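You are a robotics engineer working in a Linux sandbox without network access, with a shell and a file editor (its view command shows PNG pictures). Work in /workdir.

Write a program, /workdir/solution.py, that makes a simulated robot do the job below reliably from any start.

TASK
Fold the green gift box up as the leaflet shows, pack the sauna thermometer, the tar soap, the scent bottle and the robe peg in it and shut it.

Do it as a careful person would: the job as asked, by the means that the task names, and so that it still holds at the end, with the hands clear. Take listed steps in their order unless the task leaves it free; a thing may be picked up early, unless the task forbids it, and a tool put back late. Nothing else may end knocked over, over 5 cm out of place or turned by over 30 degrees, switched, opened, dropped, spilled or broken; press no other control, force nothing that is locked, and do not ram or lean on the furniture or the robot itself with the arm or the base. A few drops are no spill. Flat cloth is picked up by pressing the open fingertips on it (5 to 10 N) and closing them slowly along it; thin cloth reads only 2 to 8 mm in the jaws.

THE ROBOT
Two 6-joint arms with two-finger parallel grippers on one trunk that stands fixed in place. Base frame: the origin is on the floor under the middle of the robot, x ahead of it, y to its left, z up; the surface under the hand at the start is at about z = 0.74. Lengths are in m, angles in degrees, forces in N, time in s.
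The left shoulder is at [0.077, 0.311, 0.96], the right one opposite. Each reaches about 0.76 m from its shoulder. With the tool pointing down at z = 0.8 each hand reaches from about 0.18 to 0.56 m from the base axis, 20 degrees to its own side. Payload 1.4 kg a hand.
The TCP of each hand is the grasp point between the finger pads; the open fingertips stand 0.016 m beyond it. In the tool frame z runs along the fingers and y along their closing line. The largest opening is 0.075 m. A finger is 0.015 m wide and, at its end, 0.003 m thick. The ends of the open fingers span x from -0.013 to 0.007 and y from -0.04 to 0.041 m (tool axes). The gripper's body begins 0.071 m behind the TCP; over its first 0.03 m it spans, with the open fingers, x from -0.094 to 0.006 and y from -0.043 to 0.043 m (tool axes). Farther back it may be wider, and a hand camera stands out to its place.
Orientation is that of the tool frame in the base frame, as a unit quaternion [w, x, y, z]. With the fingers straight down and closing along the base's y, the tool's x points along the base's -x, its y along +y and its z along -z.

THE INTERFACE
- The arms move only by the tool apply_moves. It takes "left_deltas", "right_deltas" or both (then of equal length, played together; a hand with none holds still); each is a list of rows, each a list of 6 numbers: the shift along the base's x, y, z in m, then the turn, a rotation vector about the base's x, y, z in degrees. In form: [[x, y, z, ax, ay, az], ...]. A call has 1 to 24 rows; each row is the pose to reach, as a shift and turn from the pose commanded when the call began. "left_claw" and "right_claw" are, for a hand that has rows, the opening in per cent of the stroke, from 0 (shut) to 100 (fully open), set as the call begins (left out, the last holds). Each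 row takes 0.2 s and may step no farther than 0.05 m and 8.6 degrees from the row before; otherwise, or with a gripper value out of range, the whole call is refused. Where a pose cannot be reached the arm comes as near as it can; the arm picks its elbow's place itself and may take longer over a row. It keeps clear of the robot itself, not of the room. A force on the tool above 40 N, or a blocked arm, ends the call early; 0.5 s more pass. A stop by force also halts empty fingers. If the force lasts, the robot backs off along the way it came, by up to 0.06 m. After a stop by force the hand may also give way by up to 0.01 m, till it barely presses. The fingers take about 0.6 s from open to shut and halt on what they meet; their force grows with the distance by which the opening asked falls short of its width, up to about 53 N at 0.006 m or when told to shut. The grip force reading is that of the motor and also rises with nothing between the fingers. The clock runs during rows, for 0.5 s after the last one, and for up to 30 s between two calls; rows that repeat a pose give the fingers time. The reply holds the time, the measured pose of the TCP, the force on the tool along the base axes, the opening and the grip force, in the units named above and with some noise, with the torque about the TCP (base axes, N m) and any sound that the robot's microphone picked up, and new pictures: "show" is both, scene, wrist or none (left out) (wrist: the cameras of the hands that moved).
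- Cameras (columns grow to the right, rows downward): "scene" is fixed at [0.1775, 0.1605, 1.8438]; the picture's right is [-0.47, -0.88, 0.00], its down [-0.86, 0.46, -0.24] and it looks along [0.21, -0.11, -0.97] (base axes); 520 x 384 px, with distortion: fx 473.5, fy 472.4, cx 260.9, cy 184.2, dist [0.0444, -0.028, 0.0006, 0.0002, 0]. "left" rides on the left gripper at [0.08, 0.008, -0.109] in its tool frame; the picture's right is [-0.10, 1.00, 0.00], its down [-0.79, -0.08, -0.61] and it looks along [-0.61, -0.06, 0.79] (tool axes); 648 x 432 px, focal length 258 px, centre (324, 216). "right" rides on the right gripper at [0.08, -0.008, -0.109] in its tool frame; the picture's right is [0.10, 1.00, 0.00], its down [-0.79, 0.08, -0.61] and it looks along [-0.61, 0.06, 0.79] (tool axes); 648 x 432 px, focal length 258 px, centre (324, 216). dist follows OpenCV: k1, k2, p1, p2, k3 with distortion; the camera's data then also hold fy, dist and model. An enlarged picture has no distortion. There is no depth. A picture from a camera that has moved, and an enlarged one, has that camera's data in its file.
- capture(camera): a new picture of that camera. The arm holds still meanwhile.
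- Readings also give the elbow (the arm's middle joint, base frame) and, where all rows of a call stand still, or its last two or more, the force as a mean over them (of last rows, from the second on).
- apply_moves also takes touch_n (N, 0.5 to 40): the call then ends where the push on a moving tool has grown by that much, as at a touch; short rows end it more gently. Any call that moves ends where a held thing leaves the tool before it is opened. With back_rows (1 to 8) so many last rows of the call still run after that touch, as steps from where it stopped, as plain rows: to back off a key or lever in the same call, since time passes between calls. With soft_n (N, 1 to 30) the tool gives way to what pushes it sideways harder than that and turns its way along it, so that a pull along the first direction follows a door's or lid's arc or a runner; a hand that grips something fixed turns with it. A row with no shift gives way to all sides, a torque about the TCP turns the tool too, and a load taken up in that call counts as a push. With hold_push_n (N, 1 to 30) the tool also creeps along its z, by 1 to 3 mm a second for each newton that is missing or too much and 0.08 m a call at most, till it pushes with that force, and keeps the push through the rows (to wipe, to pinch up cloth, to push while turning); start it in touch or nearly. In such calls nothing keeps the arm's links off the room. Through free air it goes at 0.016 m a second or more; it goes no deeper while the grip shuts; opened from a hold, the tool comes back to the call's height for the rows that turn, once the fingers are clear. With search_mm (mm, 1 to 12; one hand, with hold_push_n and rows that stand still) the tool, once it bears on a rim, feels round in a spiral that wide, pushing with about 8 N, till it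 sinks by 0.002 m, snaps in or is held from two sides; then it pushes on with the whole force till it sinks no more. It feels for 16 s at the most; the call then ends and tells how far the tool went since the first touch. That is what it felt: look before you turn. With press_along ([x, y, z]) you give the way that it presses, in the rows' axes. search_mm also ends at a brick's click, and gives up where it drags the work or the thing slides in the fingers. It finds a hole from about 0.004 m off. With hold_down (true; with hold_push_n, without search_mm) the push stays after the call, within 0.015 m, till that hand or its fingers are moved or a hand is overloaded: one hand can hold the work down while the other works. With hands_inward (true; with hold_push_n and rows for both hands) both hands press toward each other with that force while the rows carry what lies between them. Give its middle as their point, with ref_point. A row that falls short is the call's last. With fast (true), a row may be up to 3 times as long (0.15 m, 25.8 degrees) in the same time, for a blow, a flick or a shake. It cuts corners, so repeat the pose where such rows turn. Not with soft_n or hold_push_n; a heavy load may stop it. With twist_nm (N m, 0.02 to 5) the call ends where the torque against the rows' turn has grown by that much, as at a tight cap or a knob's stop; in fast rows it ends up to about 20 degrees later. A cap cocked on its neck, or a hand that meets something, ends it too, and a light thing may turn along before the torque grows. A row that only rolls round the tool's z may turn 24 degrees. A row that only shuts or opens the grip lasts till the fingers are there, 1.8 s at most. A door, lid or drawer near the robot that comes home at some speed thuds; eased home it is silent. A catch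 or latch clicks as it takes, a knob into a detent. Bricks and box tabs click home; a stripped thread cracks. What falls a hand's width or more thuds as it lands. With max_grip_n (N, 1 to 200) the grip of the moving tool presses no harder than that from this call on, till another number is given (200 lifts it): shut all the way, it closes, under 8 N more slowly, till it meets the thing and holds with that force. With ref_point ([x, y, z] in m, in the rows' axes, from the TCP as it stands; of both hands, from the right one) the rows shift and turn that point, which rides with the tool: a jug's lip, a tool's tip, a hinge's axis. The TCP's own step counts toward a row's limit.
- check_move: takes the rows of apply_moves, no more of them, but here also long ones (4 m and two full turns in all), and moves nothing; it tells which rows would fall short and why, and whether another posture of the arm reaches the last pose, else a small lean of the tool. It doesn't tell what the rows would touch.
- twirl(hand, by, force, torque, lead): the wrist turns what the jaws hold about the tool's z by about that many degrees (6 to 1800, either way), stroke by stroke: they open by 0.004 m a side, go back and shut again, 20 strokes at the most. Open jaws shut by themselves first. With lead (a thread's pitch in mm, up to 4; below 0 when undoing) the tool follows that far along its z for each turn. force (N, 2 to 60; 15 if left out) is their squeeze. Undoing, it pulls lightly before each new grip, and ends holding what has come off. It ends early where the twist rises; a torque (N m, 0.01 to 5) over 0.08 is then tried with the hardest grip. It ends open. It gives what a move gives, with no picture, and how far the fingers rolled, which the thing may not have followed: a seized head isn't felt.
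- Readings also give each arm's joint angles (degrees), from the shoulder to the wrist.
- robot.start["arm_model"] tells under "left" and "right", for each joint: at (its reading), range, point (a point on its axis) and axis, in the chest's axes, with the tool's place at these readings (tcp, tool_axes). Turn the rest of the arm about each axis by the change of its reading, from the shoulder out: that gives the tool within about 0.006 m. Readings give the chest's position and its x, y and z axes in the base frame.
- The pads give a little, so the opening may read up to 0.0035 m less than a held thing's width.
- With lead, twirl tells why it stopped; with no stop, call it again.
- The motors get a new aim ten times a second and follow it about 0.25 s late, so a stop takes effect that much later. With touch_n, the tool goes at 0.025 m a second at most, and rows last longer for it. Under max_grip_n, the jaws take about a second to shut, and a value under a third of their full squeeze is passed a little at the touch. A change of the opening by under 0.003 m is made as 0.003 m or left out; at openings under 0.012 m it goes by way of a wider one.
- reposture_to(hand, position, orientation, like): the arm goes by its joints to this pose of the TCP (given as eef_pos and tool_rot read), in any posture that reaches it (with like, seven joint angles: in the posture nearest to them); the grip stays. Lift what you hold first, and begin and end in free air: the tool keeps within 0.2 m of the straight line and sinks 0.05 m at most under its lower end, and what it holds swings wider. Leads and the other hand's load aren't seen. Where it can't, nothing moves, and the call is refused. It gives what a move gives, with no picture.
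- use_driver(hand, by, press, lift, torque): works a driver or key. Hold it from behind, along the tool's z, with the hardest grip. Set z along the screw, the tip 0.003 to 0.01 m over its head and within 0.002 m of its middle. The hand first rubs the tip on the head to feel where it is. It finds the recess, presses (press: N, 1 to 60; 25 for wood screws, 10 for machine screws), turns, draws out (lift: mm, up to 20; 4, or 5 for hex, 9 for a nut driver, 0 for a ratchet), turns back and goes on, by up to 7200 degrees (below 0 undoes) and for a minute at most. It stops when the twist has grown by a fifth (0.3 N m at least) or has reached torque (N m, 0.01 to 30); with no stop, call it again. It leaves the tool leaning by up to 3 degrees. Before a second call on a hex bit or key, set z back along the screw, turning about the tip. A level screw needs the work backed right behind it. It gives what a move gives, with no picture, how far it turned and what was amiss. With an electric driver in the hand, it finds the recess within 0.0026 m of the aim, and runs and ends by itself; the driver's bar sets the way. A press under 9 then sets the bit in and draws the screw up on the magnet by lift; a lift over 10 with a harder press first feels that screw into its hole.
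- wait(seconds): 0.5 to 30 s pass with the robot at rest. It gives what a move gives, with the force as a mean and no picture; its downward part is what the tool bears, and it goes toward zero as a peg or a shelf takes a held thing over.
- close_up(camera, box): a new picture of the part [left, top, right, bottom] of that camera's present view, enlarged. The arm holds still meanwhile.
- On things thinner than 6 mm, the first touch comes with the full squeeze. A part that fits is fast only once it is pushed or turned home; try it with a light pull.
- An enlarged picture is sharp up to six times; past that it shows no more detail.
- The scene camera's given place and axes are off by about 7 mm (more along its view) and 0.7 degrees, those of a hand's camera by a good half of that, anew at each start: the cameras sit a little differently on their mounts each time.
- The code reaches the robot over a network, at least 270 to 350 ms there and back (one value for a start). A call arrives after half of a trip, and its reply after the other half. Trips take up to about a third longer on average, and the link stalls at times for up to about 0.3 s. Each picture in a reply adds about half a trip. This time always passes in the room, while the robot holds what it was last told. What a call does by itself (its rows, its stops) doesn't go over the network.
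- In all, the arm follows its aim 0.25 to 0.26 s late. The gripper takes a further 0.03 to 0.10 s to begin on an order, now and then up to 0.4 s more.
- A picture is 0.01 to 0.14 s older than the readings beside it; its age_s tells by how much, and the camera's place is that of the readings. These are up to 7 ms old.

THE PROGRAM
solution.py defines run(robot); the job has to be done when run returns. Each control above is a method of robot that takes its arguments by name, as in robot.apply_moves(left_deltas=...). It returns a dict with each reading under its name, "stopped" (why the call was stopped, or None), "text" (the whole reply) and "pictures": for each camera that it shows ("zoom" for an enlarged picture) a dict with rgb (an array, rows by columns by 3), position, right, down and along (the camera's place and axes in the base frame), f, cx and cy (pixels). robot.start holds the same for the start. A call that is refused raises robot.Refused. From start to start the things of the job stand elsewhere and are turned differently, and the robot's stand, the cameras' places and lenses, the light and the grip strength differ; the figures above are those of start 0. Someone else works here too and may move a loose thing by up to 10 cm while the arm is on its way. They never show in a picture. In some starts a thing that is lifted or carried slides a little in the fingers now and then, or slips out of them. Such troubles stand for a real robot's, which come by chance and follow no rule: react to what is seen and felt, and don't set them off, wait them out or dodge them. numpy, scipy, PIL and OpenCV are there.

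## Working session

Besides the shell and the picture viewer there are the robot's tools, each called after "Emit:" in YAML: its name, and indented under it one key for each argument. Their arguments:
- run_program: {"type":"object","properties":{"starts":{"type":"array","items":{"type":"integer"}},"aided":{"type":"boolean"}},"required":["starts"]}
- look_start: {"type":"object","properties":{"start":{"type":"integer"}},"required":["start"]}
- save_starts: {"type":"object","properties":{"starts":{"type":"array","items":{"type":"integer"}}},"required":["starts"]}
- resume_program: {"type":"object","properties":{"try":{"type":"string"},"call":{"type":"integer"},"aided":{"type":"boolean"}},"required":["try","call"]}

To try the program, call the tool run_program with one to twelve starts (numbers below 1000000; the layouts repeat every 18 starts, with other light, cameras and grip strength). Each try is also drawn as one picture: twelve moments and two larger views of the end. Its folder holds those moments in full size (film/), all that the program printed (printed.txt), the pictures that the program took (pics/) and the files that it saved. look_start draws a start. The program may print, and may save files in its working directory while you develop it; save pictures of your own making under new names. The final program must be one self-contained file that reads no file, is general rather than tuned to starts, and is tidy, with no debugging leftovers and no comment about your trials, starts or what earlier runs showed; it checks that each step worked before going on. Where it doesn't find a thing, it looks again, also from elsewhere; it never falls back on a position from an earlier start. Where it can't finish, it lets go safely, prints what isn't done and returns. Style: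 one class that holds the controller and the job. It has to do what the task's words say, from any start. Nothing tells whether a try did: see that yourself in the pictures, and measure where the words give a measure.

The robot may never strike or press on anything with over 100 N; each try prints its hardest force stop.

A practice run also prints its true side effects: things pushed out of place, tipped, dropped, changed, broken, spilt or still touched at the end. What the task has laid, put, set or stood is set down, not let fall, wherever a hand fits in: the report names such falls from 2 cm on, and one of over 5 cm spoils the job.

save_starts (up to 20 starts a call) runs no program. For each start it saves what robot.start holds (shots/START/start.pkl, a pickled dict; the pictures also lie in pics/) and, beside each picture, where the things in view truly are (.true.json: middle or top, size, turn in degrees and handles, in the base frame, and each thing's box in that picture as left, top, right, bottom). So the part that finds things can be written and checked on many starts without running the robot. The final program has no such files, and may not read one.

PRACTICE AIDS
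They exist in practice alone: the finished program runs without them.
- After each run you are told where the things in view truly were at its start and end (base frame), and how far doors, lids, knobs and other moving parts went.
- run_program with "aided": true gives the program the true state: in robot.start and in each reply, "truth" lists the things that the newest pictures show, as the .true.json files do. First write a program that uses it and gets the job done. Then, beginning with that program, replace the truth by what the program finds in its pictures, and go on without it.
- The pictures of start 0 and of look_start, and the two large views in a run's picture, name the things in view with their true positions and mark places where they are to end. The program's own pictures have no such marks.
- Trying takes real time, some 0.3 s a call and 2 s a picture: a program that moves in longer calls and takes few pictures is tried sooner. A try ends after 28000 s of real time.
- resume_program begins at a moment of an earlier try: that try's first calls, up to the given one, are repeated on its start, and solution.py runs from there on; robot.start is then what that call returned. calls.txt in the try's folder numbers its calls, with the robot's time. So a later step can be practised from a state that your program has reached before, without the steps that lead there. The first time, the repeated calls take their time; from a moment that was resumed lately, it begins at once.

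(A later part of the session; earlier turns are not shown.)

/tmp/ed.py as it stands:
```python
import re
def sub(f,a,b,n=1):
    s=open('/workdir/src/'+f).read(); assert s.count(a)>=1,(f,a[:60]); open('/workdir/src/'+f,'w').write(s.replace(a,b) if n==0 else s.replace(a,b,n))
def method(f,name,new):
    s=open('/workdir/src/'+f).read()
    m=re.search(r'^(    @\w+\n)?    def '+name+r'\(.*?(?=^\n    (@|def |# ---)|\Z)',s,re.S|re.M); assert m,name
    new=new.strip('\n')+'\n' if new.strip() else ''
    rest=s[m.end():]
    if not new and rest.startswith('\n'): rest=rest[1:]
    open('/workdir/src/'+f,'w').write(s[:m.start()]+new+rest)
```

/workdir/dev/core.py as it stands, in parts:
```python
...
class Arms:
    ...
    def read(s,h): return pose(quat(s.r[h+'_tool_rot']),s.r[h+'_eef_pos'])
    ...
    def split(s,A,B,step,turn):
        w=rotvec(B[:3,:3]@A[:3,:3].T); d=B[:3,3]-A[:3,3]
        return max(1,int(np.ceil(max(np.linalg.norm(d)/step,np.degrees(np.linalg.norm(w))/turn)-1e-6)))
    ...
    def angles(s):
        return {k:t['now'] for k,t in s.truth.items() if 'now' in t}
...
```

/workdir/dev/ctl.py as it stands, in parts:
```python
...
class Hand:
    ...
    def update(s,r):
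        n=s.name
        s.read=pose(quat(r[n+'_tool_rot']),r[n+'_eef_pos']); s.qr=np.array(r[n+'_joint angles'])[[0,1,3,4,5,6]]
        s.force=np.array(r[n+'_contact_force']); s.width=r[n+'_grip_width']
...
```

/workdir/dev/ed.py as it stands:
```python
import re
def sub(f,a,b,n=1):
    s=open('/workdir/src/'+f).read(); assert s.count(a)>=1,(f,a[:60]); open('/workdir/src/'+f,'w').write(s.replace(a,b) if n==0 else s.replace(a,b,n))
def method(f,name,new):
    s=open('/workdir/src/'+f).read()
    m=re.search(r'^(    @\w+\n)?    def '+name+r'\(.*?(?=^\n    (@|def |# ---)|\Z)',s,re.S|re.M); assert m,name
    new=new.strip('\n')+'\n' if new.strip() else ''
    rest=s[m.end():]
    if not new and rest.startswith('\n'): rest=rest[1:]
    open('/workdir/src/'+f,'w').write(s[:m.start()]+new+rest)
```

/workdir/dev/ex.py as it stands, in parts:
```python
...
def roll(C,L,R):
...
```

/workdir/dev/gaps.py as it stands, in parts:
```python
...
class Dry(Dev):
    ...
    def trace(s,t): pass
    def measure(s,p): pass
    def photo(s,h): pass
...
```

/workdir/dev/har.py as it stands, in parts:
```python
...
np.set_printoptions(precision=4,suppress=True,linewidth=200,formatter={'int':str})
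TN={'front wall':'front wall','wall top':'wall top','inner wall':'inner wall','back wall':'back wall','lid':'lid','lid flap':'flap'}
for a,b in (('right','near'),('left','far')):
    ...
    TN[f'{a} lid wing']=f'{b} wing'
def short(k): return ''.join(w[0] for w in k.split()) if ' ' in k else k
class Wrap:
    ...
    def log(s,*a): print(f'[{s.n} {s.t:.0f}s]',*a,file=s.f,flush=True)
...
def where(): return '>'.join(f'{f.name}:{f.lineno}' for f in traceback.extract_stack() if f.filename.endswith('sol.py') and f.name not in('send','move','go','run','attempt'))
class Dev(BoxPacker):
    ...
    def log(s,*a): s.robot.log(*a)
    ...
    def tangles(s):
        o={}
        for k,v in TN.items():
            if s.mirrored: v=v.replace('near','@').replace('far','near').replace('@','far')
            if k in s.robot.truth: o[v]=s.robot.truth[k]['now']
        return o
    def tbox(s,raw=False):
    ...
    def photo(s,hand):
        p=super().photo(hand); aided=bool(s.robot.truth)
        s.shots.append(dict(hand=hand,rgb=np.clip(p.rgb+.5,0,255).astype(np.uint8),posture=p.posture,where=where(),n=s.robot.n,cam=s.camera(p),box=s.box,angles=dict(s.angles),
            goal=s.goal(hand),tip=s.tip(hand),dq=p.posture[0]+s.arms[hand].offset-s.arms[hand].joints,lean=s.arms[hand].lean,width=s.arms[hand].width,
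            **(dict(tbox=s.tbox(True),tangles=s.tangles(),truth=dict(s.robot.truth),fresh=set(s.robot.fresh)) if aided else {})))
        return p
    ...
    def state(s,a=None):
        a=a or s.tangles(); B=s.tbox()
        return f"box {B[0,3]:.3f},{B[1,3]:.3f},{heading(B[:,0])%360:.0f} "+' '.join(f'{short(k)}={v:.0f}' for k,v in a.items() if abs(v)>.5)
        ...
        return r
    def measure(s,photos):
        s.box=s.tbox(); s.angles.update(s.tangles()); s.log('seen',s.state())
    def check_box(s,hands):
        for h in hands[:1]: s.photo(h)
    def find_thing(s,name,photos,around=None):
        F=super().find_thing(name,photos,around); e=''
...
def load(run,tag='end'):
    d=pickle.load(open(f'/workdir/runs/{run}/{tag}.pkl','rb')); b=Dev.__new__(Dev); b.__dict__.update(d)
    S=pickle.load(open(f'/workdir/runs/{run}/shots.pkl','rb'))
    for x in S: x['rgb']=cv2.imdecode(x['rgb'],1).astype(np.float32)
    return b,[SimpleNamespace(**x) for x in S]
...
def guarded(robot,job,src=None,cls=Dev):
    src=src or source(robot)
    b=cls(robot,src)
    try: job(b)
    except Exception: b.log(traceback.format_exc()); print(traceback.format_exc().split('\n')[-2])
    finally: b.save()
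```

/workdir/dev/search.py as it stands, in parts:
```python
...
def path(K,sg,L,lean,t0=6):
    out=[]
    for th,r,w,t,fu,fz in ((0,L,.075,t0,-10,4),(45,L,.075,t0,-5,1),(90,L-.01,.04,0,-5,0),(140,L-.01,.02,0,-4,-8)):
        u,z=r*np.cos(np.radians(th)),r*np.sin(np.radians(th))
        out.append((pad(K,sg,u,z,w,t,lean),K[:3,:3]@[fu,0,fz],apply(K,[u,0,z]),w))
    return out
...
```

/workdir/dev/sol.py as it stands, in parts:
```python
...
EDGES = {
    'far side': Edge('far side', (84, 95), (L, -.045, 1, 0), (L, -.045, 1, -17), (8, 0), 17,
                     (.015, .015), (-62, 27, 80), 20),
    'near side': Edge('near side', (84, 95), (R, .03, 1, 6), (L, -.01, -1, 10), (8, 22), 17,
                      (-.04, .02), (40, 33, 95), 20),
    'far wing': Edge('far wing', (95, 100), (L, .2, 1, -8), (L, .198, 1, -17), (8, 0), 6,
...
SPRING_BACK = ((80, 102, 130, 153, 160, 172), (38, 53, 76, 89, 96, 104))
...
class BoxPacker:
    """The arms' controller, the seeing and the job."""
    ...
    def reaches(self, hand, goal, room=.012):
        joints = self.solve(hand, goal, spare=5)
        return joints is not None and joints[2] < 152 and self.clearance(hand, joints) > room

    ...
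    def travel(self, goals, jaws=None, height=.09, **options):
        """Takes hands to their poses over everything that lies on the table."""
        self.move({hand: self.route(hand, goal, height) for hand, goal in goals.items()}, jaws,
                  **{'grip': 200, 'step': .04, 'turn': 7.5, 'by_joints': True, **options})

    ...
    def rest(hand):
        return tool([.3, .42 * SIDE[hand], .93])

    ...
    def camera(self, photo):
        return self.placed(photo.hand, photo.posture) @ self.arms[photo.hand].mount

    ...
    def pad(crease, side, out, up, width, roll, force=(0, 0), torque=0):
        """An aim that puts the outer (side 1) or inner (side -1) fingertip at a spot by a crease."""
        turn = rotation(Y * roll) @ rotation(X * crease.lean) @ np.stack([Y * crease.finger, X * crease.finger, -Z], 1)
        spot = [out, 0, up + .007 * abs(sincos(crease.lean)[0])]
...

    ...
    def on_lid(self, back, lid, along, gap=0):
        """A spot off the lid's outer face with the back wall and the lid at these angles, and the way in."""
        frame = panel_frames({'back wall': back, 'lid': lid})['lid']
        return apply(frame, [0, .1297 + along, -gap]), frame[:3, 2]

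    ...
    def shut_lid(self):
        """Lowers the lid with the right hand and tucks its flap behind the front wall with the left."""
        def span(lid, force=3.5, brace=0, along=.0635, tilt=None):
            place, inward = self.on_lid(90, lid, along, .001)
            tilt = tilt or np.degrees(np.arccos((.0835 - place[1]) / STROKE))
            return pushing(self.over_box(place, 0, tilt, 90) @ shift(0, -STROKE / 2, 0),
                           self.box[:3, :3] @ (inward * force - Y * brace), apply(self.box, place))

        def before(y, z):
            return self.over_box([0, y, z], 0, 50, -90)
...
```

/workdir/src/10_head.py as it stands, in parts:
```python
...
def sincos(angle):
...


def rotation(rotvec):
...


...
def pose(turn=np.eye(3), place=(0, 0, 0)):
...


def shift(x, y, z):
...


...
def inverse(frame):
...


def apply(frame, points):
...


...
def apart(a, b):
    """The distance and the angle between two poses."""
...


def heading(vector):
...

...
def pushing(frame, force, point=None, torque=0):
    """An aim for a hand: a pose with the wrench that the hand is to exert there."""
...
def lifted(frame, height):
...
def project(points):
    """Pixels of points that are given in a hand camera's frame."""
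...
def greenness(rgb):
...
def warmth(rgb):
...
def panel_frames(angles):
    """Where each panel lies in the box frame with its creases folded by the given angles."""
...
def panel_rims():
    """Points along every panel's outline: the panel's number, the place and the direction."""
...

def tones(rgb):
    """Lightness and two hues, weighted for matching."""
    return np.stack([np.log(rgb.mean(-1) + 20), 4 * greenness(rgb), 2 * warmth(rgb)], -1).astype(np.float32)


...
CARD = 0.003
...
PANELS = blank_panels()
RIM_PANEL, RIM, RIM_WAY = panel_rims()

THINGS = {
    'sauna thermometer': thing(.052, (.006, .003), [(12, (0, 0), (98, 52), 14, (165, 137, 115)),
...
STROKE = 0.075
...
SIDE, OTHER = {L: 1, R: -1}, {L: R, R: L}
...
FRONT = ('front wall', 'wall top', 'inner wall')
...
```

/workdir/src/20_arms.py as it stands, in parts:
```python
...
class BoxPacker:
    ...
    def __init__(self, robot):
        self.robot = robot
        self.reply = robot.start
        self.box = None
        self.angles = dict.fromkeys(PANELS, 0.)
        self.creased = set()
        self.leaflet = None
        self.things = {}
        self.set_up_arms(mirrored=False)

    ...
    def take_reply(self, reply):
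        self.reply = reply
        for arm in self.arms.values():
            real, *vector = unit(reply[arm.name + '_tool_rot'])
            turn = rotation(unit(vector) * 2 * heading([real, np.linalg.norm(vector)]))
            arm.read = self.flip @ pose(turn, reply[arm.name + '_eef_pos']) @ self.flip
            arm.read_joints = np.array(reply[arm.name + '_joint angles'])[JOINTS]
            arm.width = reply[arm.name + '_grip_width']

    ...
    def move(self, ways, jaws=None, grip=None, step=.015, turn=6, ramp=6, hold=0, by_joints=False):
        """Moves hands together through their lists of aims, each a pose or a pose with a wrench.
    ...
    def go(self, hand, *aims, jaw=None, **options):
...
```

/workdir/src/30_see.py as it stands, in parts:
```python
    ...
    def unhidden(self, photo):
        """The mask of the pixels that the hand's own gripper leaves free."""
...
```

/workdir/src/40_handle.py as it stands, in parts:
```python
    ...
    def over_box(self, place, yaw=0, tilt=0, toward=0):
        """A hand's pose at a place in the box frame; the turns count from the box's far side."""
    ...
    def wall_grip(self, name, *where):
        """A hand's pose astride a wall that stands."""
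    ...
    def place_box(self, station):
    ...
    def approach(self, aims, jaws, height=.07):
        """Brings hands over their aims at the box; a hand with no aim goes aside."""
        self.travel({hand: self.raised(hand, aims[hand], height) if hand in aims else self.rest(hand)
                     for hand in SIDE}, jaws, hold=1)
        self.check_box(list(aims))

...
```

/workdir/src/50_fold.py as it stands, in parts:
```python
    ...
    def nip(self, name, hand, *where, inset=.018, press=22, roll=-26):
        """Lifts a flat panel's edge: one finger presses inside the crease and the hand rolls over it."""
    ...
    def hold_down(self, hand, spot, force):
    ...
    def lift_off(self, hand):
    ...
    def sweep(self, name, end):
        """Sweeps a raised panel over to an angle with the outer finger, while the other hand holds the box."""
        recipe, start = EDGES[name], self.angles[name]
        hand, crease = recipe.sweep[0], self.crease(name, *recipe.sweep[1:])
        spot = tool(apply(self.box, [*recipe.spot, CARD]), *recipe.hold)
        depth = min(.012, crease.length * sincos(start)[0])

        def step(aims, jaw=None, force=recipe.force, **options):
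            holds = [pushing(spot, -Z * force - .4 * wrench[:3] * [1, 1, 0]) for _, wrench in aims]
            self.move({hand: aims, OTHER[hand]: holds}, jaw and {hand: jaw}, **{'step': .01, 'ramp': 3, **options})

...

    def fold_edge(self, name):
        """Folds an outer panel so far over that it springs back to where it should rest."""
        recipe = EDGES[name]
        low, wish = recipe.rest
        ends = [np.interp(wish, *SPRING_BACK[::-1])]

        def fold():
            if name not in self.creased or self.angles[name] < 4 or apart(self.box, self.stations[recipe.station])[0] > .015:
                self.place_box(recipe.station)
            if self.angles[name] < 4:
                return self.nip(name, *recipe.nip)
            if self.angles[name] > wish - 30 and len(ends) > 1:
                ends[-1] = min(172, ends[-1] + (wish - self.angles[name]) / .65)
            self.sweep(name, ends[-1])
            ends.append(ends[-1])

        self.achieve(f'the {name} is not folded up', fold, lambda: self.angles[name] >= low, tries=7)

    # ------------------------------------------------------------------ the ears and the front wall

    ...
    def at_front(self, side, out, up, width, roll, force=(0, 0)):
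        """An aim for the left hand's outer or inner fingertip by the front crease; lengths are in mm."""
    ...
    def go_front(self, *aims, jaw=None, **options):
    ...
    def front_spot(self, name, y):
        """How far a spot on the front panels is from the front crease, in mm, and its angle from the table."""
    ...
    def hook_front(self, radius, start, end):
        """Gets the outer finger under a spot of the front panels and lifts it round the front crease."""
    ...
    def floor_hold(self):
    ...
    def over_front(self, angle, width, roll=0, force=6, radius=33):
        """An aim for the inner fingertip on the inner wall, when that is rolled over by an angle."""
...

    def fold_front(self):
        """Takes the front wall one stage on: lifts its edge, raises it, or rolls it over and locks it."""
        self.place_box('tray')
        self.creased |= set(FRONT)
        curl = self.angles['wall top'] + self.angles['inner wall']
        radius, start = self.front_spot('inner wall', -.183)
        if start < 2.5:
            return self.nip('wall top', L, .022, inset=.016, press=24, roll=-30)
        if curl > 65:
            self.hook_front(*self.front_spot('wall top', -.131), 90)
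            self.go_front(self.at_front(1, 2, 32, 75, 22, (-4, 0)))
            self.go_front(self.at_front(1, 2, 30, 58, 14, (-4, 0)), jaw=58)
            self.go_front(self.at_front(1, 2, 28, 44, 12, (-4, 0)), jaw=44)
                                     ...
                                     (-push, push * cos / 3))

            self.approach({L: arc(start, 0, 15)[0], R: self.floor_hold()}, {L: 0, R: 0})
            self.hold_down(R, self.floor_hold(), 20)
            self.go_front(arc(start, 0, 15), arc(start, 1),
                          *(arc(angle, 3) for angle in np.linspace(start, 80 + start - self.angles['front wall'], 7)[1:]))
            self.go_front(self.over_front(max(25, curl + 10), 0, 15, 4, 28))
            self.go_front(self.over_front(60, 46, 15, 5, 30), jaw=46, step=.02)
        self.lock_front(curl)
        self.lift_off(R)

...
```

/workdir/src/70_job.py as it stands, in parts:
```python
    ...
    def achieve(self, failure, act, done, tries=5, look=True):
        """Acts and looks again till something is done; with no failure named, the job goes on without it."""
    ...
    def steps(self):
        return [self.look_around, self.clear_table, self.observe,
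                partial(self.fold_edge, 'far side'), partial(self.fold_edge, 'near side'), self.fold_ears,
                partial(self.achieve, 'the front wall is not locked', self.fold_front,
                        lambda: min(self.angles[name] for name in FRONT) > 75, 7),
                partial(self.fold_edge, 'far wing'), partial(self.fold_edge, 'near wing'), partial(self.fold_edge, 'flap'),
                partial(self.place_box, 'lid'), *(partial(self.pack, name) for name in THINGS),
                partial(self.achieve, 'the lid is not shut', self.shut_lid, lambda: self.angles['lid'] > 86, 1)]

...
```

View /workdir/runs/090_start0/film.png

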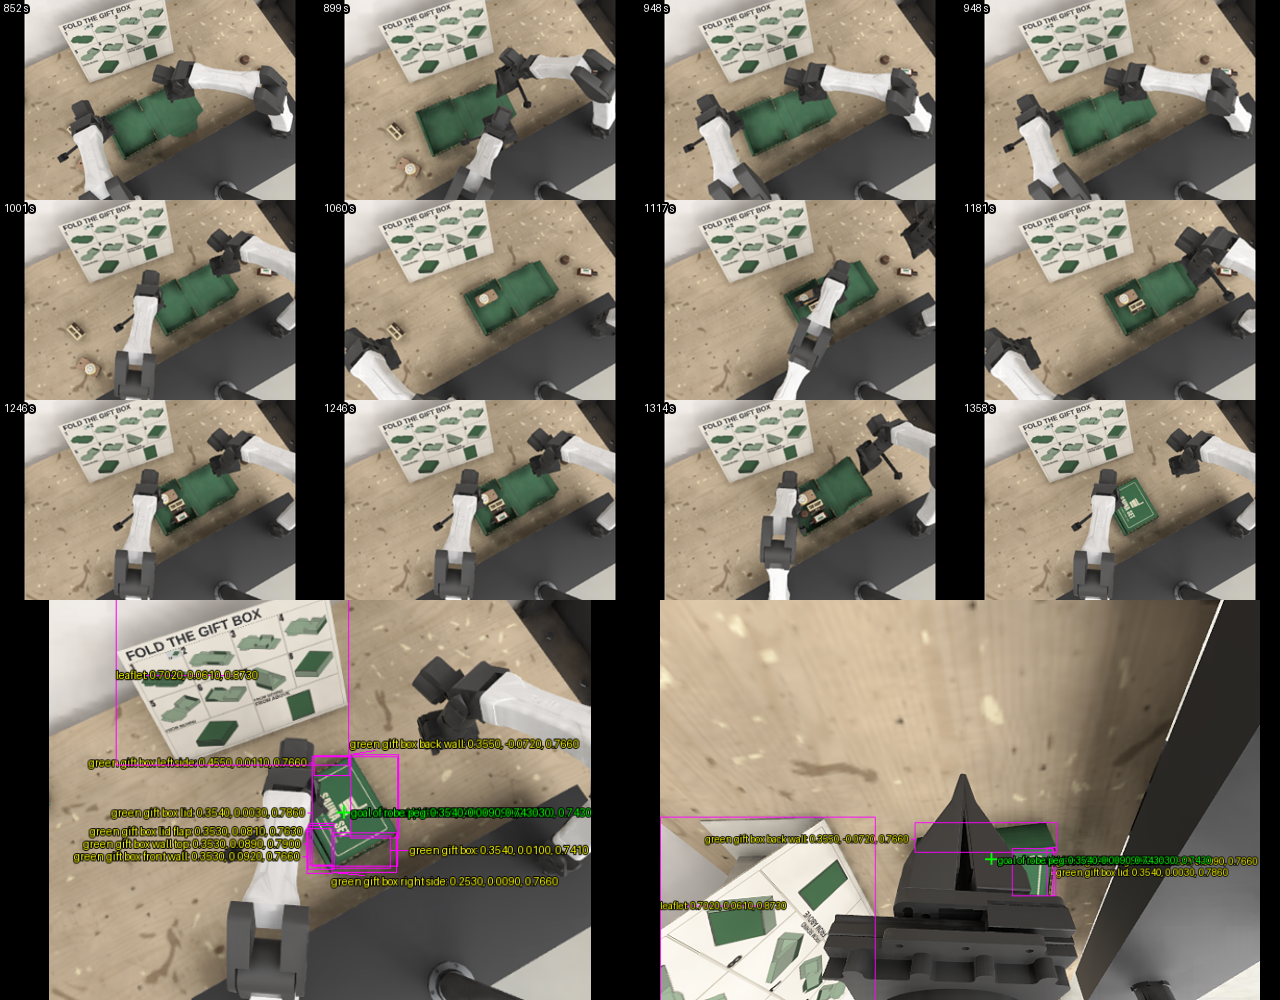

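```bash
cd /workdir && cat > /tmp/e.py <<'EOF'
from ed import *
sub('10_head.py','''def tones(rgb):''','''def panel_polygons():
    """Each panel's face, and the quadrangles of its cut edges."""
    polygons = []
    for name, panel in PANELS.items():
        face = np.pad(panel.outline, ((0, 0), (0, 1)))
        edges = np.stack([face, np.roll(face, -1, 0)], 1)
        for other in PANELS.values():
            if other is panel or other.parent == name:
                edges = edges[np.abs(np.cross(edges - other.pivot, other.axis)[..., 2]).max(1) > .001]
        polygons.append((face, np.concatenate([edges, edges[:, ::-1] + Z * CARD], 1)))
    return polygons


def tones(rgb):''')
sub('10_head.py','RIM_PANEL, RIM, RIM_WAY = panel_rims()\n','RIM_PANEL, RIM, RIM_WAY = panel_rims()\nPOLYGONS = panel_polygons()\n')
method('30_see.py','observe','''
    # ------------------------------------------------------------------ following the box

    @staticmethod
    def drawn(view, frames):
        """The mask of the box's green faces in a picture; view is the box frame in the camera's frame."""
        mask = np.zeros((432, 648), np.uint8)
        heights = [frame[2, :3] @ face.mean(0) + frame[2, 3] for frame, (face, _) in zip(frames, POLYGONS)]
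        for number in np.argsort(heights):
            frame, (face, cuts) = view @ frames[number], POLYGONS[number]
            for corners, colour in ((cuts, 0), (face[None] + Z * CARD * (frame[:3, 2] @ frame[:3, 3] < 0), 1)):
                pixels = np.clip(project(apply(frame, corners)) - .5, -4000, 4000) * 8
                cv2.fillPoly(mask, pixels.astype(np.int32), colour, shift=3)
        return mask

    def evidence(self, photo):
        """For each pixel, from 1 for green card to -1 for anything else; grippers count as 0."""
        green = greenness(photo.rgb)
        gripper = (np.abs(green) < .05) & (warmth(photo.rgb) < .04) & (photo.rgb[..., 1] < 1.6 * self.arms[photo.hand].white[1])
        return np.float32(np.clip((green - .04) / .06, -1, 1) * self.unhidden(photo) * ~gripper)

    def measure(self, photos, names=None):
        """Notes the box's pose and the angles of creases, as its drawing best covers the green in the photos."""
        names = [name for name in PANELS if name in (self.creased if names is None else names)]
        views = [(inverse(self.camera(photo)) @ self.box, self.evidence(photo)) for photo in photos]
        first = np.array([0, 0, 0] + [self.angles[name] for name in names], float)

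        def moved(values):
            return pose(rotation(Z * values[2] / 2.5), (*values[:2] / 1000, 0))

        def score(values):
            frames = list(panel_frames({**self.angles, **dict(zip(names, values[3:]))}).values())[1:]
            return (sum(np.vdot(np.float32(self.drawn(view @ moved(values), frames)), evidence) for view, evidence in views)
                    - 12 * np.sqrt(np.abs(values - first)).sum())

        def climb(values, steps, ways):
            best = score(values)
            for step, way in product(steps, ways):
                for sign in (1, -1):
                    while (better := score(values + sign * step * way)) > best:
                        values, best = values + sign * step * way, better
            return values

        ways = np.eye(len(first))
        values = climb(first, (24, 12, 6, 3), ways[:3])
        for chain in [FRONT, *([name] for name in names)]:
            chosen = np.isin(['', '', ''] + names, chain)
            if chosen.any():
                values = max([values] + [np.where(chosen, angle, values) for angle in range(-48, 132, 6)], key=score)
        values = climb(values, (4, 2, 2, 1, 1, .5), ways)
        self.box = self.box @ moved(values)
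        self.angles.update(zip(names, values[3:]))

    def check_box(self, hand):
        """Makes sure that the box still lies where it was last seen."""
        before = self.box
        self.measure([self.photo(hand)], ())
        if apart(before, self.box)[0] > .008:
            raise RuntimeError('the box has been moved')
        self.box = before

    def observe(self):
        """Looks at the box with both hands and notes its pose and its creases' angles."""
        goals = {}
        for hand, y in ((L, -.06 if self.angles['front wall'] > 70 else -.11), (R, .22)):
            views = (self.over_box([0, y + out * SIDE[hand], up], -yaw * SIDE[hand])
                     for out in (0, .04, -.04) for up in (.17, .14) for yaw in (80, 50))
            goals[hand] = next((view for view in views if self.reaches(hand, view, .02)), self.rest(hand))
        self.travel(goals, {L: STROKE, R: STROKE}, hold=2)
        self.measure([self.photo(L), self.photo(R)])
''')
sub('40_handle.py','self.check_box(list(aims))','self.check_box(next(iter(aims)))')
EOF
tools/py /tmp/e.py && python3 dev/mk.py && cat > dev/meas.py <<'EOF'
"""offline test of measure on saved observe photos"""
from har import *
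def cases(run,kind='observe'):
    b,S=load(run); S=[s for s in S if hasattr(s,'tbox') and kind in s.where]
    if kind=='observe': return b,[(S[i],S[i+1]) for i in range(0,len(S)-1,2)]
    return b,[(s,) for s in S]
def test(run,kind='observe',show=True,every=1):
    b,C=cases(run,kind); out=[]
    for ph in C[::every]:
        s=ph[-1]; b.box=s.box; b.angles=dict(s.angles); T=b.W@s.tbox
        names=getattr(s,'creased',None) or [k for k in PANELS if abs(s.angles[k])>1 or abs(s.tangles.get(k,0))>1]
        t0=time.time(); BoxPacker.measure(b,ph,names); d=inverse(T)@b.box
        e={k:b.angles[k]-s.tangles[k] for k in PANELS if k in names and k in s.tangles}
        out.append((d[0,3]*1000,d[1,3]*1000,heading(d[:,0]),e,s.tangles))
        if show: print(s.n,f'{time.time()-t0:.1f}s {d[0,3]*1000:.1f},{d[1,3]*1000:.1f},{heading(d[:,0]):.1f}',' '.join(f'{short(k)}{s.tangles[k]:.0f}{v:+.0f}' for k,v in e.items() if abs(v)>1.5))
    return out
if __name__=='__main__':
    for r in sys.argv[1:]: print(r); test(r)
EOF
tools/py dev/meas.py 081_start3 083_start0 084_start0 085_start0 086_start0 089_start0 090_start0
```

```text
081_start3
112 0.1s 0.1,0.5,-0.0 
120 0.1s -0.9,1.0,0.1 
128 0.1s -1.1,2.2,-0.1 
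136 0.1s -1.0,3.0,-0.2 
146 0.2s -0.8,2.8,-0.2 fs10-2
160 0.4s 0.2,4.2,-0.0 fbe-40+6
168 0.4s -0.7,2.8,-0.1 ffe-40+4 fbe-40+3
176 0.4s -0.9,1.7,-0.1 fs90+2 ffe-40+4
184 0.4s -1.0,2.6,0.3 ffe-36+2
192 0.3s -0.7,1.7,-0.1 ffe-36+3
200 0.4s -0.6,2.5,0.1 
213 0.4s -1.0,1.0,-0.0 fs90+2 ffe-35+2
226 0.4s -1.0,-0.0,-0.0 fs90+2
239 0.3s -2.0,1.0,-0.0 ffe-35+2 fbe-40+2
252 0.3s -1.5,1.0,-0.0 ffe-35+2 fbe-40+2
265 0.3s -1.5,1.0,-0.0 ffe-35+2 fbe-40+2
278 0.4s -1.5,3.0,-0.0 ffe-35+4
291 0.4s -1.0,3.0,-0.0 fs90+2 ffe-35+4 fbe-40+2
304 0.4s -1.0,1.0,-0.0 fs90+2
317 0.4s -1.0,2.5,-0.0 ffe-35+3
083_start0
127 0.1s -1.3,1.3,-0.1 
137 0.2s -1.3,1.2,-0.1 fs11-2
151 0.3s -1.0,1.5,-0.1 ffe-38+4 fbe-38+2
161 0.4s -1.2,-0.1,-0.2 fs90+4 ffe-38+2
171 0.4s 0.4,-0.5,-0.0 ns13-4
190 0.5s 0.2,0.5,0.4 ns73+2
207 0.4s 0.9,0.9,0.3 ns73+3
224 0.4s -0.3,0.1,0.0 ffe-38+2
234 0.4s 0.0,0.2,0.2 
251 0.4s -1.2,0.8,-0.1 fs88+4 ffe-38+4
268 0.5s -0.5,0.2,0.3 ffe-38+2
278 0.4s -0.4,0.2,0.3 
295 0.4s 1.4,0.5,0.4 ns73+3
316 0.6s -0.4,0.1,0.0 fs88+2 ffe-38+3
326 0.5s 0.5,0.4,0.5 ns84+2
342 0.5s 1.1,0.1,0.4 ns84+3
084_start0
161 0.3s -1.4,-0.2,-0.1 ffe-38+2
171 0.4s -0.5,1.0,-0.0 ns13-3 fs90+2 ffe-38+3
186 0.5s -0.5,0.9,0.1 ns92+3 nfe-40+3 ffe-38+2
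196 0.5s -0.2,1.0,0.1 nfe-40+2 ffe-38+2
207 0.5s 0.0,-0.0,0.0 nfe93-3
219 0.6s -0.0,0.5,-0.0 ns82+3 nfe92-5 fs82+2 ffe92-6
230 0.6s 0.0,1.0,0.0 ns79+2 nfe92-4 nbe92-2 fs82+2 ffe92-5
241 0.5s -0.0,0.0,-0.0 ns79+3 nfe92-2 nbe92-3 ffe92-4 fbe89+3
250 0.5s -0.4,1.0,-0.0 ns92+2 nfe92-4 ffe92-5
259 0.5s -0.1,1.0,0.0 ns92+3 nfe92-4 ffe92-6
269 0.7s -1.3,1.1,0.1 wt8-13 nfe92-6 nbe92-3 fs91+2 ffe92-6
303 0.8s -0.0,1.0,-0.0 wt10-12 iw1+5 ns92+2 nfe92-6 ffe92-6
337 0.8s 0.4,1.9,0.1 fw52-4 wt54+24 iw66-24 ns91+2 nfe89+3 ffe89+2
371 0.8s -0.2,2.1,-0.1 fw13+65 wt50-116 iw62-108 nfe90-6 ffe90-6
405 0.8s -0.6,2.7,0.0 fw13+63 wt43-99 iw55-103 ns91+2 nfe90-8 fs91+2 ffe90-7
439 0.8s 0.0,2.3,-0.0 fw13+60 wt44-80 iw55-97 ns91+2 nfe90-7 ffe90-9
473 0.8s 0.0,2.3,0.0 fw13+60 wt45-81 iw56-99 ns91+3 nfe90-7 ffe90-9
085_start0
269 0.7s -0.0,1.0,-0.0 wt7-14 ns92+3 nfe92-4
303 0.8s 0.0,1.6,-0.0 fw0-4 iw-0-4 ns92+2 nfe92-5 fs91+2 ffe92-5
337 0.8s 0.0,2.3,-0.0 fw0+3 wt10-16 iw2-4 nfe92-7 ffe92-5
086_start0
279 0.8s -1.0,1.0,-0.0 fw27+2 wt10-4 iw2-3 nfe92-5 ffe92-5
309 0.8s 0.4,2.4,0.2 fw52-4 wt55+16 iw66-14 ns92+3 nfe90+3 ffe89+3
338 0.8s -0.5,2.1,0.0 fw52-5 wt32+23 iw79-22 fs91+2
089_start0
383 0.9s 0.6,-0.4,0.3 fw89-2 wt91+15 nfe90+4 ffe89+4
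393 1.0s -0.1,-2.2,0.1 fw89-2 nfe90+3 nw13-2
408 0.9s 0.9,-0.9,0.0 wt91+13 nfe90+6 nw99+2 ffe89+5
418 1.0s 0.4,-1.1,0.0 fw89-3 wt91+10 iw88+3 flap15-3 nw99+2
431 1.0s -0.1,-5.8,-0.1 flap57-8 nfe90+6 nbe91-7 fs91+2 ffe89+8
441 1.0s -1.7,1.5,-0.0 fw89-3 wt90+12 fw100+2
483 1.0s -2.0,0.2,0.0 flap57-2 nfe90+3 fs91+2 ffe89+6 fw100+3
537 1.0s 0.0,0.0,0.0 flap57-2 ns91+3 nfe90+7 nw99+2 ffe89+6
090_start0
554 1.0s 0.0,0.0,0.0 fw89-2 flap57-2 ns91+2 nfe90+5 nw99+3
569 1.0s 0.0,0.0,0.0 fw89-3 flap57-2 ns91+2 nw99+2
602 1.2s -0.7,-1.0,0.3 bw88+3 lid95-5 flap85+3 nbe90+2 fs91+2
```

```bash
cd /workdir && cat > src/60_lid.py <<'EOF'

    # ------------------------------------------------------------------ the lid

    @staticmethod
    def on_lid(back, lid, along, gap):
        """A spot off the lid's outer face with the back wall and the lid at these angles, and the way in."""
        frame = panel_frames({'back wall': back, 'lid': lid})['lid']
        return apply(frame, [0, PANELS['lid'].pivot[1] + along, -gap]), frame[:3, 2]

    def at_lid(self, place, tilt, force):
        return pushing(self.over_box(place, 0, tilt, 90), self.box[:3, :3] @ force)

    def behind_lid(self, back, lid, tilt=20, force=2, down=0, gap=.002):
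        """An aim that pushes on the lid's outer face near its end."""
        place, inward = self.on_lid(back, lid, .132, gap)
        return self.at_lid(place, tilt, inward * force - Z * down)

    def raise_lid(self):
        """Gives the back wall and the lid their first fold, while the left hand holds the front wall."""
        def arc(angle, push, lift, gap=0):
            sin, cos = sincos(angle)
            tilt, below = np.interp(angle, (5, 35), (38, 20)), min(.02, .202 * sin - .003)
            return self.at_lid([0, .084 + .202 * cos - below * np.tan(np.radians(tilt)) + gap, .202 * sin - below],
                               tilt, (0, -push, lift))

        wall, behind = self.wall_grip('front wall'), self.behind_lid
        self.place_box('lid')
        self.creased |= {'back wall', 'lid'}
        self.approach({L: wall, R: arc(0, 0, 0, .04)[0]}, {L: .028, R: 0})
        self.move({L: [wall], R: [arc(0, 0, 0, .03)]})
        self.go(L, wall, jaw=0, grip=200, hold=2)
        self.go(R, arc(0, 0, 0, .005), arc(0, 1.5, 0), arc(4, 2.5, 1), arc(9, 2.5, 1), step=.01)
        self.go(R, *(arc(angle, 2.5, 1) for angle in (15, 25, 35, 45)), *(arc(angle, 2, .5) for angle in (55, 65, 75)),
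                behind(85, 0), behind(85, 12), behind(85, 25), ramp=3)
        self.go(R, behind(85, 8, 20, 1), behind(70, 5, 20, .5), behind(55, 3, 25, 0), behind(30, 10, 30, 0, gap=.02),
                behind(30, 10, 30, 0, gap=.08), step=.025)
        self.go(L, wall, wall, wall, lifted(wall, .06), jaw=.0225, step=.02)
        self.angles.update({'back wall': 28, 'lid': 16})

    def shut_lid(self):
        """Lowers the lid with the right hand and tucks its flap behind the front wall with the left."""
        def span(lid, force=3.5, brace=0, along=.0635, tilt=None):
            place, inward = self.on_lid(90, lid, along, .001)
            tilt = tilt or np.degrees(np.arccos((.0835 - place[1]) / STROKE))
            return pushing(self.over_box(place, 0, tilt, 90) @ shift(0, -STROKE / 2, 0),
                           self.box[:3, :3] @ (inward * force - Y * brace), apply(self.box, place))

        def before(y, z):
            return self.over_box([0, y, z], 0, 50, -90)

        def tuck(lid, flap, force=0, along=.031, gap=0):
            frame = panel_frames({'back wall': 90, 'lid': lid, 'flap': flap})['flap']
            return pushing(before(*apply(frame, [0, PANELS['flap'].pivot[1] + along, -CARD / 2 - gap])[1:]),
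                           self.box[:3, :3] @ [0, force, -.2 * force])

        behind, back, lid = self.behind_lid, self.angles['back wall'], self.angles['lid']
        brace = self.over_box([0, -.083, .045], 0, 40, -90) @ shift(0, -.006, 0)
        self.approach({L: brace @ shift(0, 0, -.025), R: behind(back, lid, 30, 0, gap=.08)[0]}, {L: .012, R: 0})
        self.move({L: [brace @ shift(0, 0, -.025), brace], R: [behind(back, lid, 30, 0, gap=gap) for gap in (.04, .015)]})
        self.go(L, pushing(brace, [0, -3, -10]), ramp=5)
        stops = [(55, 3, 25, 1), (70, 5, 20, 1.5), (85, 10, 20, 2, .7)] + [(90, lid, 20, 2, .7) for lid in (20, 32, 44, 56)]
        self.go(R, *(behind(*stop) for stop in stops if sum(stop[:2]) > min(back + lid, 130)))
        self.go(R, span(50, 2, along=.11, tilt=30), jaw=STROKE, step=.03)
        self.go(R, span(50, tilt=35), step=.01)
        self.go(L, brace, brace @ shift(0, 0, -.03), jaw=.018, ramp=5)
        self.go(L, before(-.125, .095), jaw=0)
        self.go(R, span(60), span(68), hold=1)
        self.angles.update({'back wall': 90, 'lid': 67})
        self.measure([self.photo(L)], ['lid', 'flap'])
        lid, flap = self.angles['lid'], self.angles['flap']
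        self.go(L, tuck(lid, flap - 4, gap=.012), tuck(lid, flap - 4, 1), step=.008)
        for stops in (((65, 3), (80, 5)), ((95, 6.5), (112, 7.5))):
            self.move({L: [tuck(lid, *stop) for stop in stops], R: [span(68, brace=force) for _, force in stops]},
                      step=.005, hold=2)
        self.move({L: [tuck(75, 110, 7.5, .027), tuck(81, 105, 7, .018)], R: [span(76, 5, 7), span(83, 6, 6)]},
                  step=.004, hold=1)
        self.move({L: [tuck(81, 100, 0, .018), before(-.1, .07), before(-.14, .1)], R: [span(84, 6)]}, ramp=4)
        self.go(R, span(88, 8), span(90, 12), hold=2, ramp=3)
        self.go(R, span(90, 0), span(80, 0), shift(*self.box[:3, :3] @ [0, .14, .1]) @ span(80, 0)[0])
        self.angles.update({'back wall': 90, 'lid': 92, 'flap': 88})

    def close_lid(self):
        def act():
            if self.angles['back wall'] + self.angles['lid'] < 25:
                return self.raise_lid()
            return self.shut_lid()

        self.achieve('the lid is not shut', act, lambda: self.angles['back wall'] + self.angles['lid'] > 175, tries=6)
EOF
cat > /tmp/e.py <<'EOF'
from ed import *
sub('70_job.py',"""partial(self.achieve, 'the lid is not shut', self.shut_lid, lambda: self.angles['lid'] > 86, 1)]""","self.close_lid]")
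sub('70_job.py',"""                partial(self.achieve, 'the front wall is not locked', self.fold_front,
                        lambda: min(self.angles[name] for name in FRONT) > 75, 7),
""","                self.fold_front,\n")
import re
s=open('/workdir/src/40_handle.py').read(); s=re.sub(r"        self.trace\(.*\n","",s); open('/workdir/src/40_handle.py','w').write(s)
sub('30_see.py',"""((L, -.06 if self.angles['front wall'] > 70 else -.11), (R, .22))""","""((L, -.11), (R, .35 if 'lid' in self.creased else .22))""")
sub('30_see.py',"""        return np.float32(np.clip((green - .04) / .06, -1, 1) * self.unhidden(photo) * ~gripper)""",
"""        green = np.clip((green - .04) / .06, -1, 1)
        return (green + cv2.dilate(green, cv2.getStructuringElement(cv2.MORPH_CROSS, (3, 3)))) / 2 * self.unhidden(photo) * ~gripper""")
method('50_fold.py','fold_edge','''
    def fold_edge(self, name):
        """Folds an outer panel so far over that it springs back to where it should rest."""
        recipe = EDGES[name]
        low, wish = recipe.rest
        end = np.interp(wish, *SPRING_BACK[::-1])

        def fold():
            nonlocal end
            self.place_box(recipe.station)
            if self.angles[name] < 20:
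                self.nip(name, *recipe.nip)
                self.observe()
            elif self.angles[name] > wish - 30:
                end = min(172, end + (wish - self.angles[name]) / .65)
            self.sweep(name, end)

        self.achieve(f'the {name} is not folded up', fold, lambda: self.angles[name] >= low)
''')
sub('50_fold.py',"recipe, start = EDGES[name], self.angles[name]","recipe, start = EDGES[name], max(10, self.angles[name])")
method('50_fold.py','fold_front','''
    def lift_front(self):
        """Gives the flat front wall its first fold."""
        self.creased |= set(FRONT)
        self.nip('wall top', L, .022, inset=.016, press=24, roll=-30)
        self.observe()
        radius, start = self.front_spot('inner wall', -.183)
        aim = self.hook_front(radius, max(3.5, start), 70)
        self.go_front(aim(55, 0, 1), aim(40, 0, 0), aim(25, 0, 0, 12), lifted(aim(25, 0, 0, 18)[0], .07), step=.02)
        self.lift_off(R)
        self.angles.update(zip(FRONT, (27, 10, 2)))

    def raise_front(self):
        """Raises the front wall and gets the fingers either side of its upper panels."""
        def arc(angle, push, gap=0):
            sin, cos = sincos(angle)
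            return self.at_front(-1, radius * cos + 3.5 + gap, radius * sin - min(17, angle / 3), 0, 20,
                                 (-push, push * cos / 3))

        if self.curl() > 65:
            self.hook_front(*self.front_spot('wall top', -.131), 90)
            for up, width, roll in ((32, 75, 22), (30, 58, 14), (28, 44, 12)):
                self.go_front(self.at_front(1, 2, up, width, roll, (-4, 0)), jaw=width)
            return
        radius, start = self.front_spot('inner wall', -.183)
        self.approach({L: arc(start, 0, 15)[0], R: self.floor_hold()}, {L: 0, R: 0})
        self.hold_down(R, self.floor_hold(), 20)
        self.go_front(arc(start, 0, 15), arc(start, 1),
                      *(arc(angle, 3) for angle in np.linspace(start, 80 + start - self.angles['front wall'], 7)[1:]))
        self.go_front(self.over_front(max(25, self.curl() + 10), 0, 15, 4, 28))
        self.go_front(self.over_front(60, 46, 15, 5, 30), jaw=46, step=.02)

    def curl(self):
        return self.angles['wall top'] + self.angles['inner wall']

    def astride(self, roll, press=0, up=22):
        return self.at_front(0, -3.5, up, 0, roll, (0, -press))
''')
method('50_fold.py','lock_front','''
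    def roll_front(self):
        """Rolls the inner wall down over the ears and draws it down till its tabs click into their slots."""
        step, astride, clicks = self.go_front, self.astride, self.clicks
        for angle, width, roll in ((75, 46, 22), (90, 46, 16), (105, 43, 10), (120, 41, 4), (135, 35, 0), (150, 27, 0)):
            if angle > min(self.curl(), 125):
                step(self.over_front(angle, width, roll), jaw=width, grip=20)
        step(self.over_front(165, 18, 0, 4), jaw=18, hold=1)
        step(self.at_front(-1, -16, 17, 18, 0), jaw=0, grip=200, hold=8)
        for _ in range(4):
            step(astride(12), jaw=0, hold=2)
            step(astride(0, 6), hold=1)
            step(astride(-12, 12), hold=2)
            step(astride(-8, 4), astride(0), astride(6), jaw=16, hold=1)
            if self.clicks > clicks + 1:
                break
        step(astride(0), jaw=24, hold=1)
        step(astride(0, 0, 65))
        self.lift_off(R)
        self.angles.update(dict.fromkeys(FRONT, 90))

    def press_front(self):
        """Presses the rolled wall home."""
        self.approach({L: self.astride(0, 0, 51)[0]}, {L: 0})
        self.go_front(self.astride(0, 5, 51), self.astride(0, 21, 51), hold=3)
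        self.go_front(self.astride(0, 0, 51), self.astride(0, 0, 70), ramp=6)
        self.creased -= {'wall top', 'inner wall', 'near front ear', 'far front ear'}
        self.angles.update(dict.fromkeys(FRONT, 90))

    def fold_front(self):
        def stands():
            return self.angles['front wall'] > 80 and self.curl() > 150

        def act():
            self.place_box('tray')
            if stands():
                self.press_front()
            elif self.front_spot('inner wall', -.183)[1] < 20:
                self.lift_front()
            else:
                self.raise_front()
                self.roll_front()

        self.achieve('the front wall is not locked', act, lambda: stands() and 'wall top' not in self.creased, tries=8)
''')
sub('20_arms.py',"        self.creased = set()\n","        self.creased = set()\n        self.clicks = 0\n")
sub('20_arms.py',"        self.reply = reply\n        for arm","        self.reply = reply\n        self.clicks += reply.get('text', '').count('click')\n        for arm")
sub('50_fold.py',"        self.creased |= set(FRONT)\n        self.nip('wall top'","        self.creased |= set(FRONT)\n        self.nip('wall top'")
EOF
tools/py /tmp/e.py && python3 dev/mk.py && python3 - <<'EOF'
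s=open('/workdir/dev/har.py').read()
s=s.replace("box=s.box,angles=dict(s.angles),","box=s.box,angles=dict(s.angles),creased=set(s.creased),")
s=s.replace("""    def measure(s,photos):
        s.box=s.tbox(); s.angles.update(s.tangles()); s.log('seen',s.state())
    def check_box(s,hands):
        for h in hands[:1]: s.photo(h)
""","""    clicks=0
    def measure(s,photos,names=None):
        before=s.box; super().measure(photos,names); aided=bool(s.robot.truth)
        if not aided:
            if names!=(): s.log('seen',f"{s.box[0,3]:.3f},{s.box[1,3]:.3f},{heading(s.box[:,0])%360:.0f}",' '.join(f'{short(k)}={v:.0f}' for k,v in s.angles.items() if k in s.creased))
            return
        d=inverse(s.tbox())@s.box; a=s.tangles(); e=f'{d[0,3]*1000:.0f},{d[1,3]*1000:.0f},{heading(d[:,0]):.1f}'
        if names==():
            if np.linalg.norm(d[:2,3])>.004: s.log('check err',e)
            if s.USE_TRUTH: s.box=s.tbox()
            return
        last=getattr(s,'shown',{}); s.shown=a; B=s.tbox()
        s.log(f'seen {B[0,3]:.3f},{B[1,3]:.3f},{heading(B[:,0])%360:.0f} e{e}',' '.join(f'{short(k)}={v:.0f}'+(f'({s.angles[k]-v:+.0f})' if abs(s.angles[k]-v)>2.5 else '') for k,v in a.items() if k in s.creased and (abs(v-last.get(k,0))>2 or abs(s.angles[k]-v)>4)))
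        if s.USE_TRUTH: s.box=s.tbox(); s.angles.update(a)
""")
s=s.replace("def short(k): return ''.join(w[0] for w in k.split()) if ' ' in k else k","def short(k): return 'front' if k=='front wall' else ''.join(w[0] for w in k.split()) if ' ' in k else k")
open('/workdir/dev/har.py','w').write(s)
s=open('/workdir/dev/gaps.py').read().replace('def measure(s,p): pass','def measure(s,*p): pass'); open('/workdir/dev/gaps.py','w').write(s)
EOF
cat > solution.py <<'EOF'
import sys; sys.path.insert(0,'/workdir/dev')
from har import *
def job(b):
    b.watch=['back wall','lid','flap']
    ap=b.approach
    def approach(*a,**k): ap(*a,**k); b.robot.capture(camera='scene')
    b.approach=approach
    try: b.close_lid()
    finally: del b.approach
def run(robot): guarded(robot,job)
EOF
```

```text
(no output)
```

Emit:
resume_program:
  try: "090_start0"
  call: 569
  aided: true

```text
start 0: the program ran to its end; ended at 1584 s after 133 calls; force stops 0; side effects: none; picture: runs/091_start0/film.png
truly, at the start (base frame, m): green gift box middle [0.347, 0.009, 0.741], turned -166.0 degrees; sauna thermometer middle [0.52, 0.206, 0.752], turned 115.0 degrees; green gift box inside top [0.348, 0.008, 0.743], turned -166.0 degrees; tar soap middle [0.466, 0.365, 0.752], turned -55.0 degrees; scent bottle middle [0.255, -0.38, 0.752], turned -120.0 degrees; robe peg middle [0.385, -0.379, 0.755], turned 104.0 degrees; green gift box lid middle [0.396, -0.191, 0.741], turned to 0.0 degrees (shut 90.0, open 0.0); green gift box right lid wing middle [0.285, -0.222, 0.741], turned to 0.0 degrees (shut 90.0, open 0.0); green gift box back wall middle [0.372, -0.094, 0.741], turned to -0.0 degrees (shut 90.0, open 0.0); green gift box right back ear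 middle [0.25, -0.123, 0.741], turned to 0.0 degrees (shut 90.0, open 0.0); green gift box lid flap middle [0.419, -0.284, 0.741], turned to 0.0 degrees (shut 90.0, open 0.0); green gift box left lid wing middle [0.509, -0.167, 0.741], turned to 0.0 degrees (shut 90.0, open 0.0); green gift box left back ear middle [0.494, -0.063, 0.741], turned to 0.0 degrees (shut 90.0, open 0.0); green gift box right side middle [0.225, -0.021, 0.741], turned to 0.0 degrees (shut 90.0, open 0.0); green gift box left side middle [0.469, 0.039, 0.741], turned to 0.0 degrees (shut 90.0, open 0.0); green gift box front wall middle [0.322, 0.112, 0.741], turned to -0.0 degrees (shut 90.0, open 0.0)
truly, at the end (base frame, m): green gift box middle [0.349, -0.005, 0.741], turned -179.0 degrees; sauna thermometer middle [0.396, 0.002, 0.755], turned 89.0 degrees; green gift box inside top [0.349, -0.006, 0.743], turned -179.0 degrees; tar soap middle [0.337, -0.025, 0.755], turned -90.0 degrees; scent bottle middle [0.287, -0.004, 0.755], turned 91.0 degrees; robe peg middle [0.334, 0.033, 0.758], turned 145.0 degrees; green gift box lid flap middle [0.353, -0.287, 0.81], turned to 45.3 degrees (shut 90.0, open 0.0); green gift box wall top middle [0.349, 0.074, 0.79], turned to 90.2 degrees (shut 90.0, open 0.0); green gift box front wall middle [0.349, 0.077, 0.766], turned to 89.4 degrees (shut 90.0, open 0.0); green gift box inner wall middle [0.349, 0.07, 0.766], turned to 88.9 degrees (shut 90.0, open 0.0); green gift box lid middle [0.352, -0.207, 0.767], turned to 18.6 degrees (shut 90.0, open 0.0); green gift box left lid wing middle [0.445, -0.203, 0.785], turned to 99.9 degrees (shut 90.0, open 0.0); green gift box right lid wing middle [0.257, -0.205, 0.785], turned to 98.7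 degrees (shut 90.0, open 0.0); green gift box right side middle [0.248, -0.006, 0.766], turned to 91.1 degrees (shut 90.0, open 0.0); green gift box left side middle [0.451, -0.003, 0.766], turned to 90.6 degrees (shut 90.0, open 0.0); green gift box right back ear middle [0.276, -0.083, 0.765], turned to 90.8 degrees (shut 90.0, open 0.0)
truly, parts that move: green gift box lid turns from 90 (shut) to 0 (open) degrees: 0 at the start, 0 to 57.6 on the way, 18.6 at the end; green gift box right lid wing turns from 90 (shut) to 0 (open) degrees: 0 at the start, 0 to 98.9 on the way, 98.7 at the end; green gift box back wall turns from 90 (shut) to 0 (open) degrees: -0 at the start, -0 to 1.5 on the way, 0.7 at the end; green gift box right back ear turns from 90 (shut) to 0 (open) degrees: 0 at the start, 0 to 91.2 on the way, 90.8 at the end; green gift box lid flap turns from 90 (shut) to 0 (open) degrees: 0 at the start, 0 to 65.4 on the way, 45.3 at the end; green gift box left lid wing turns from 90 (shut) to 0 (open) degrees: 0 at the start, 0 to 100.1 on the way, 99.9 at the end; green gift box left back ear turns from 90 (shut) to 0 (open) degrees: 0 at the start, 0 to 88 on the way, 87.5 at the end; green gift box right side turns from 90 (shut) to 0 (open) degrees: 0 at the start, 0 to 91.4 on the way, 91.1 at the end
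sol.Unfinished: the lid is not shut
```

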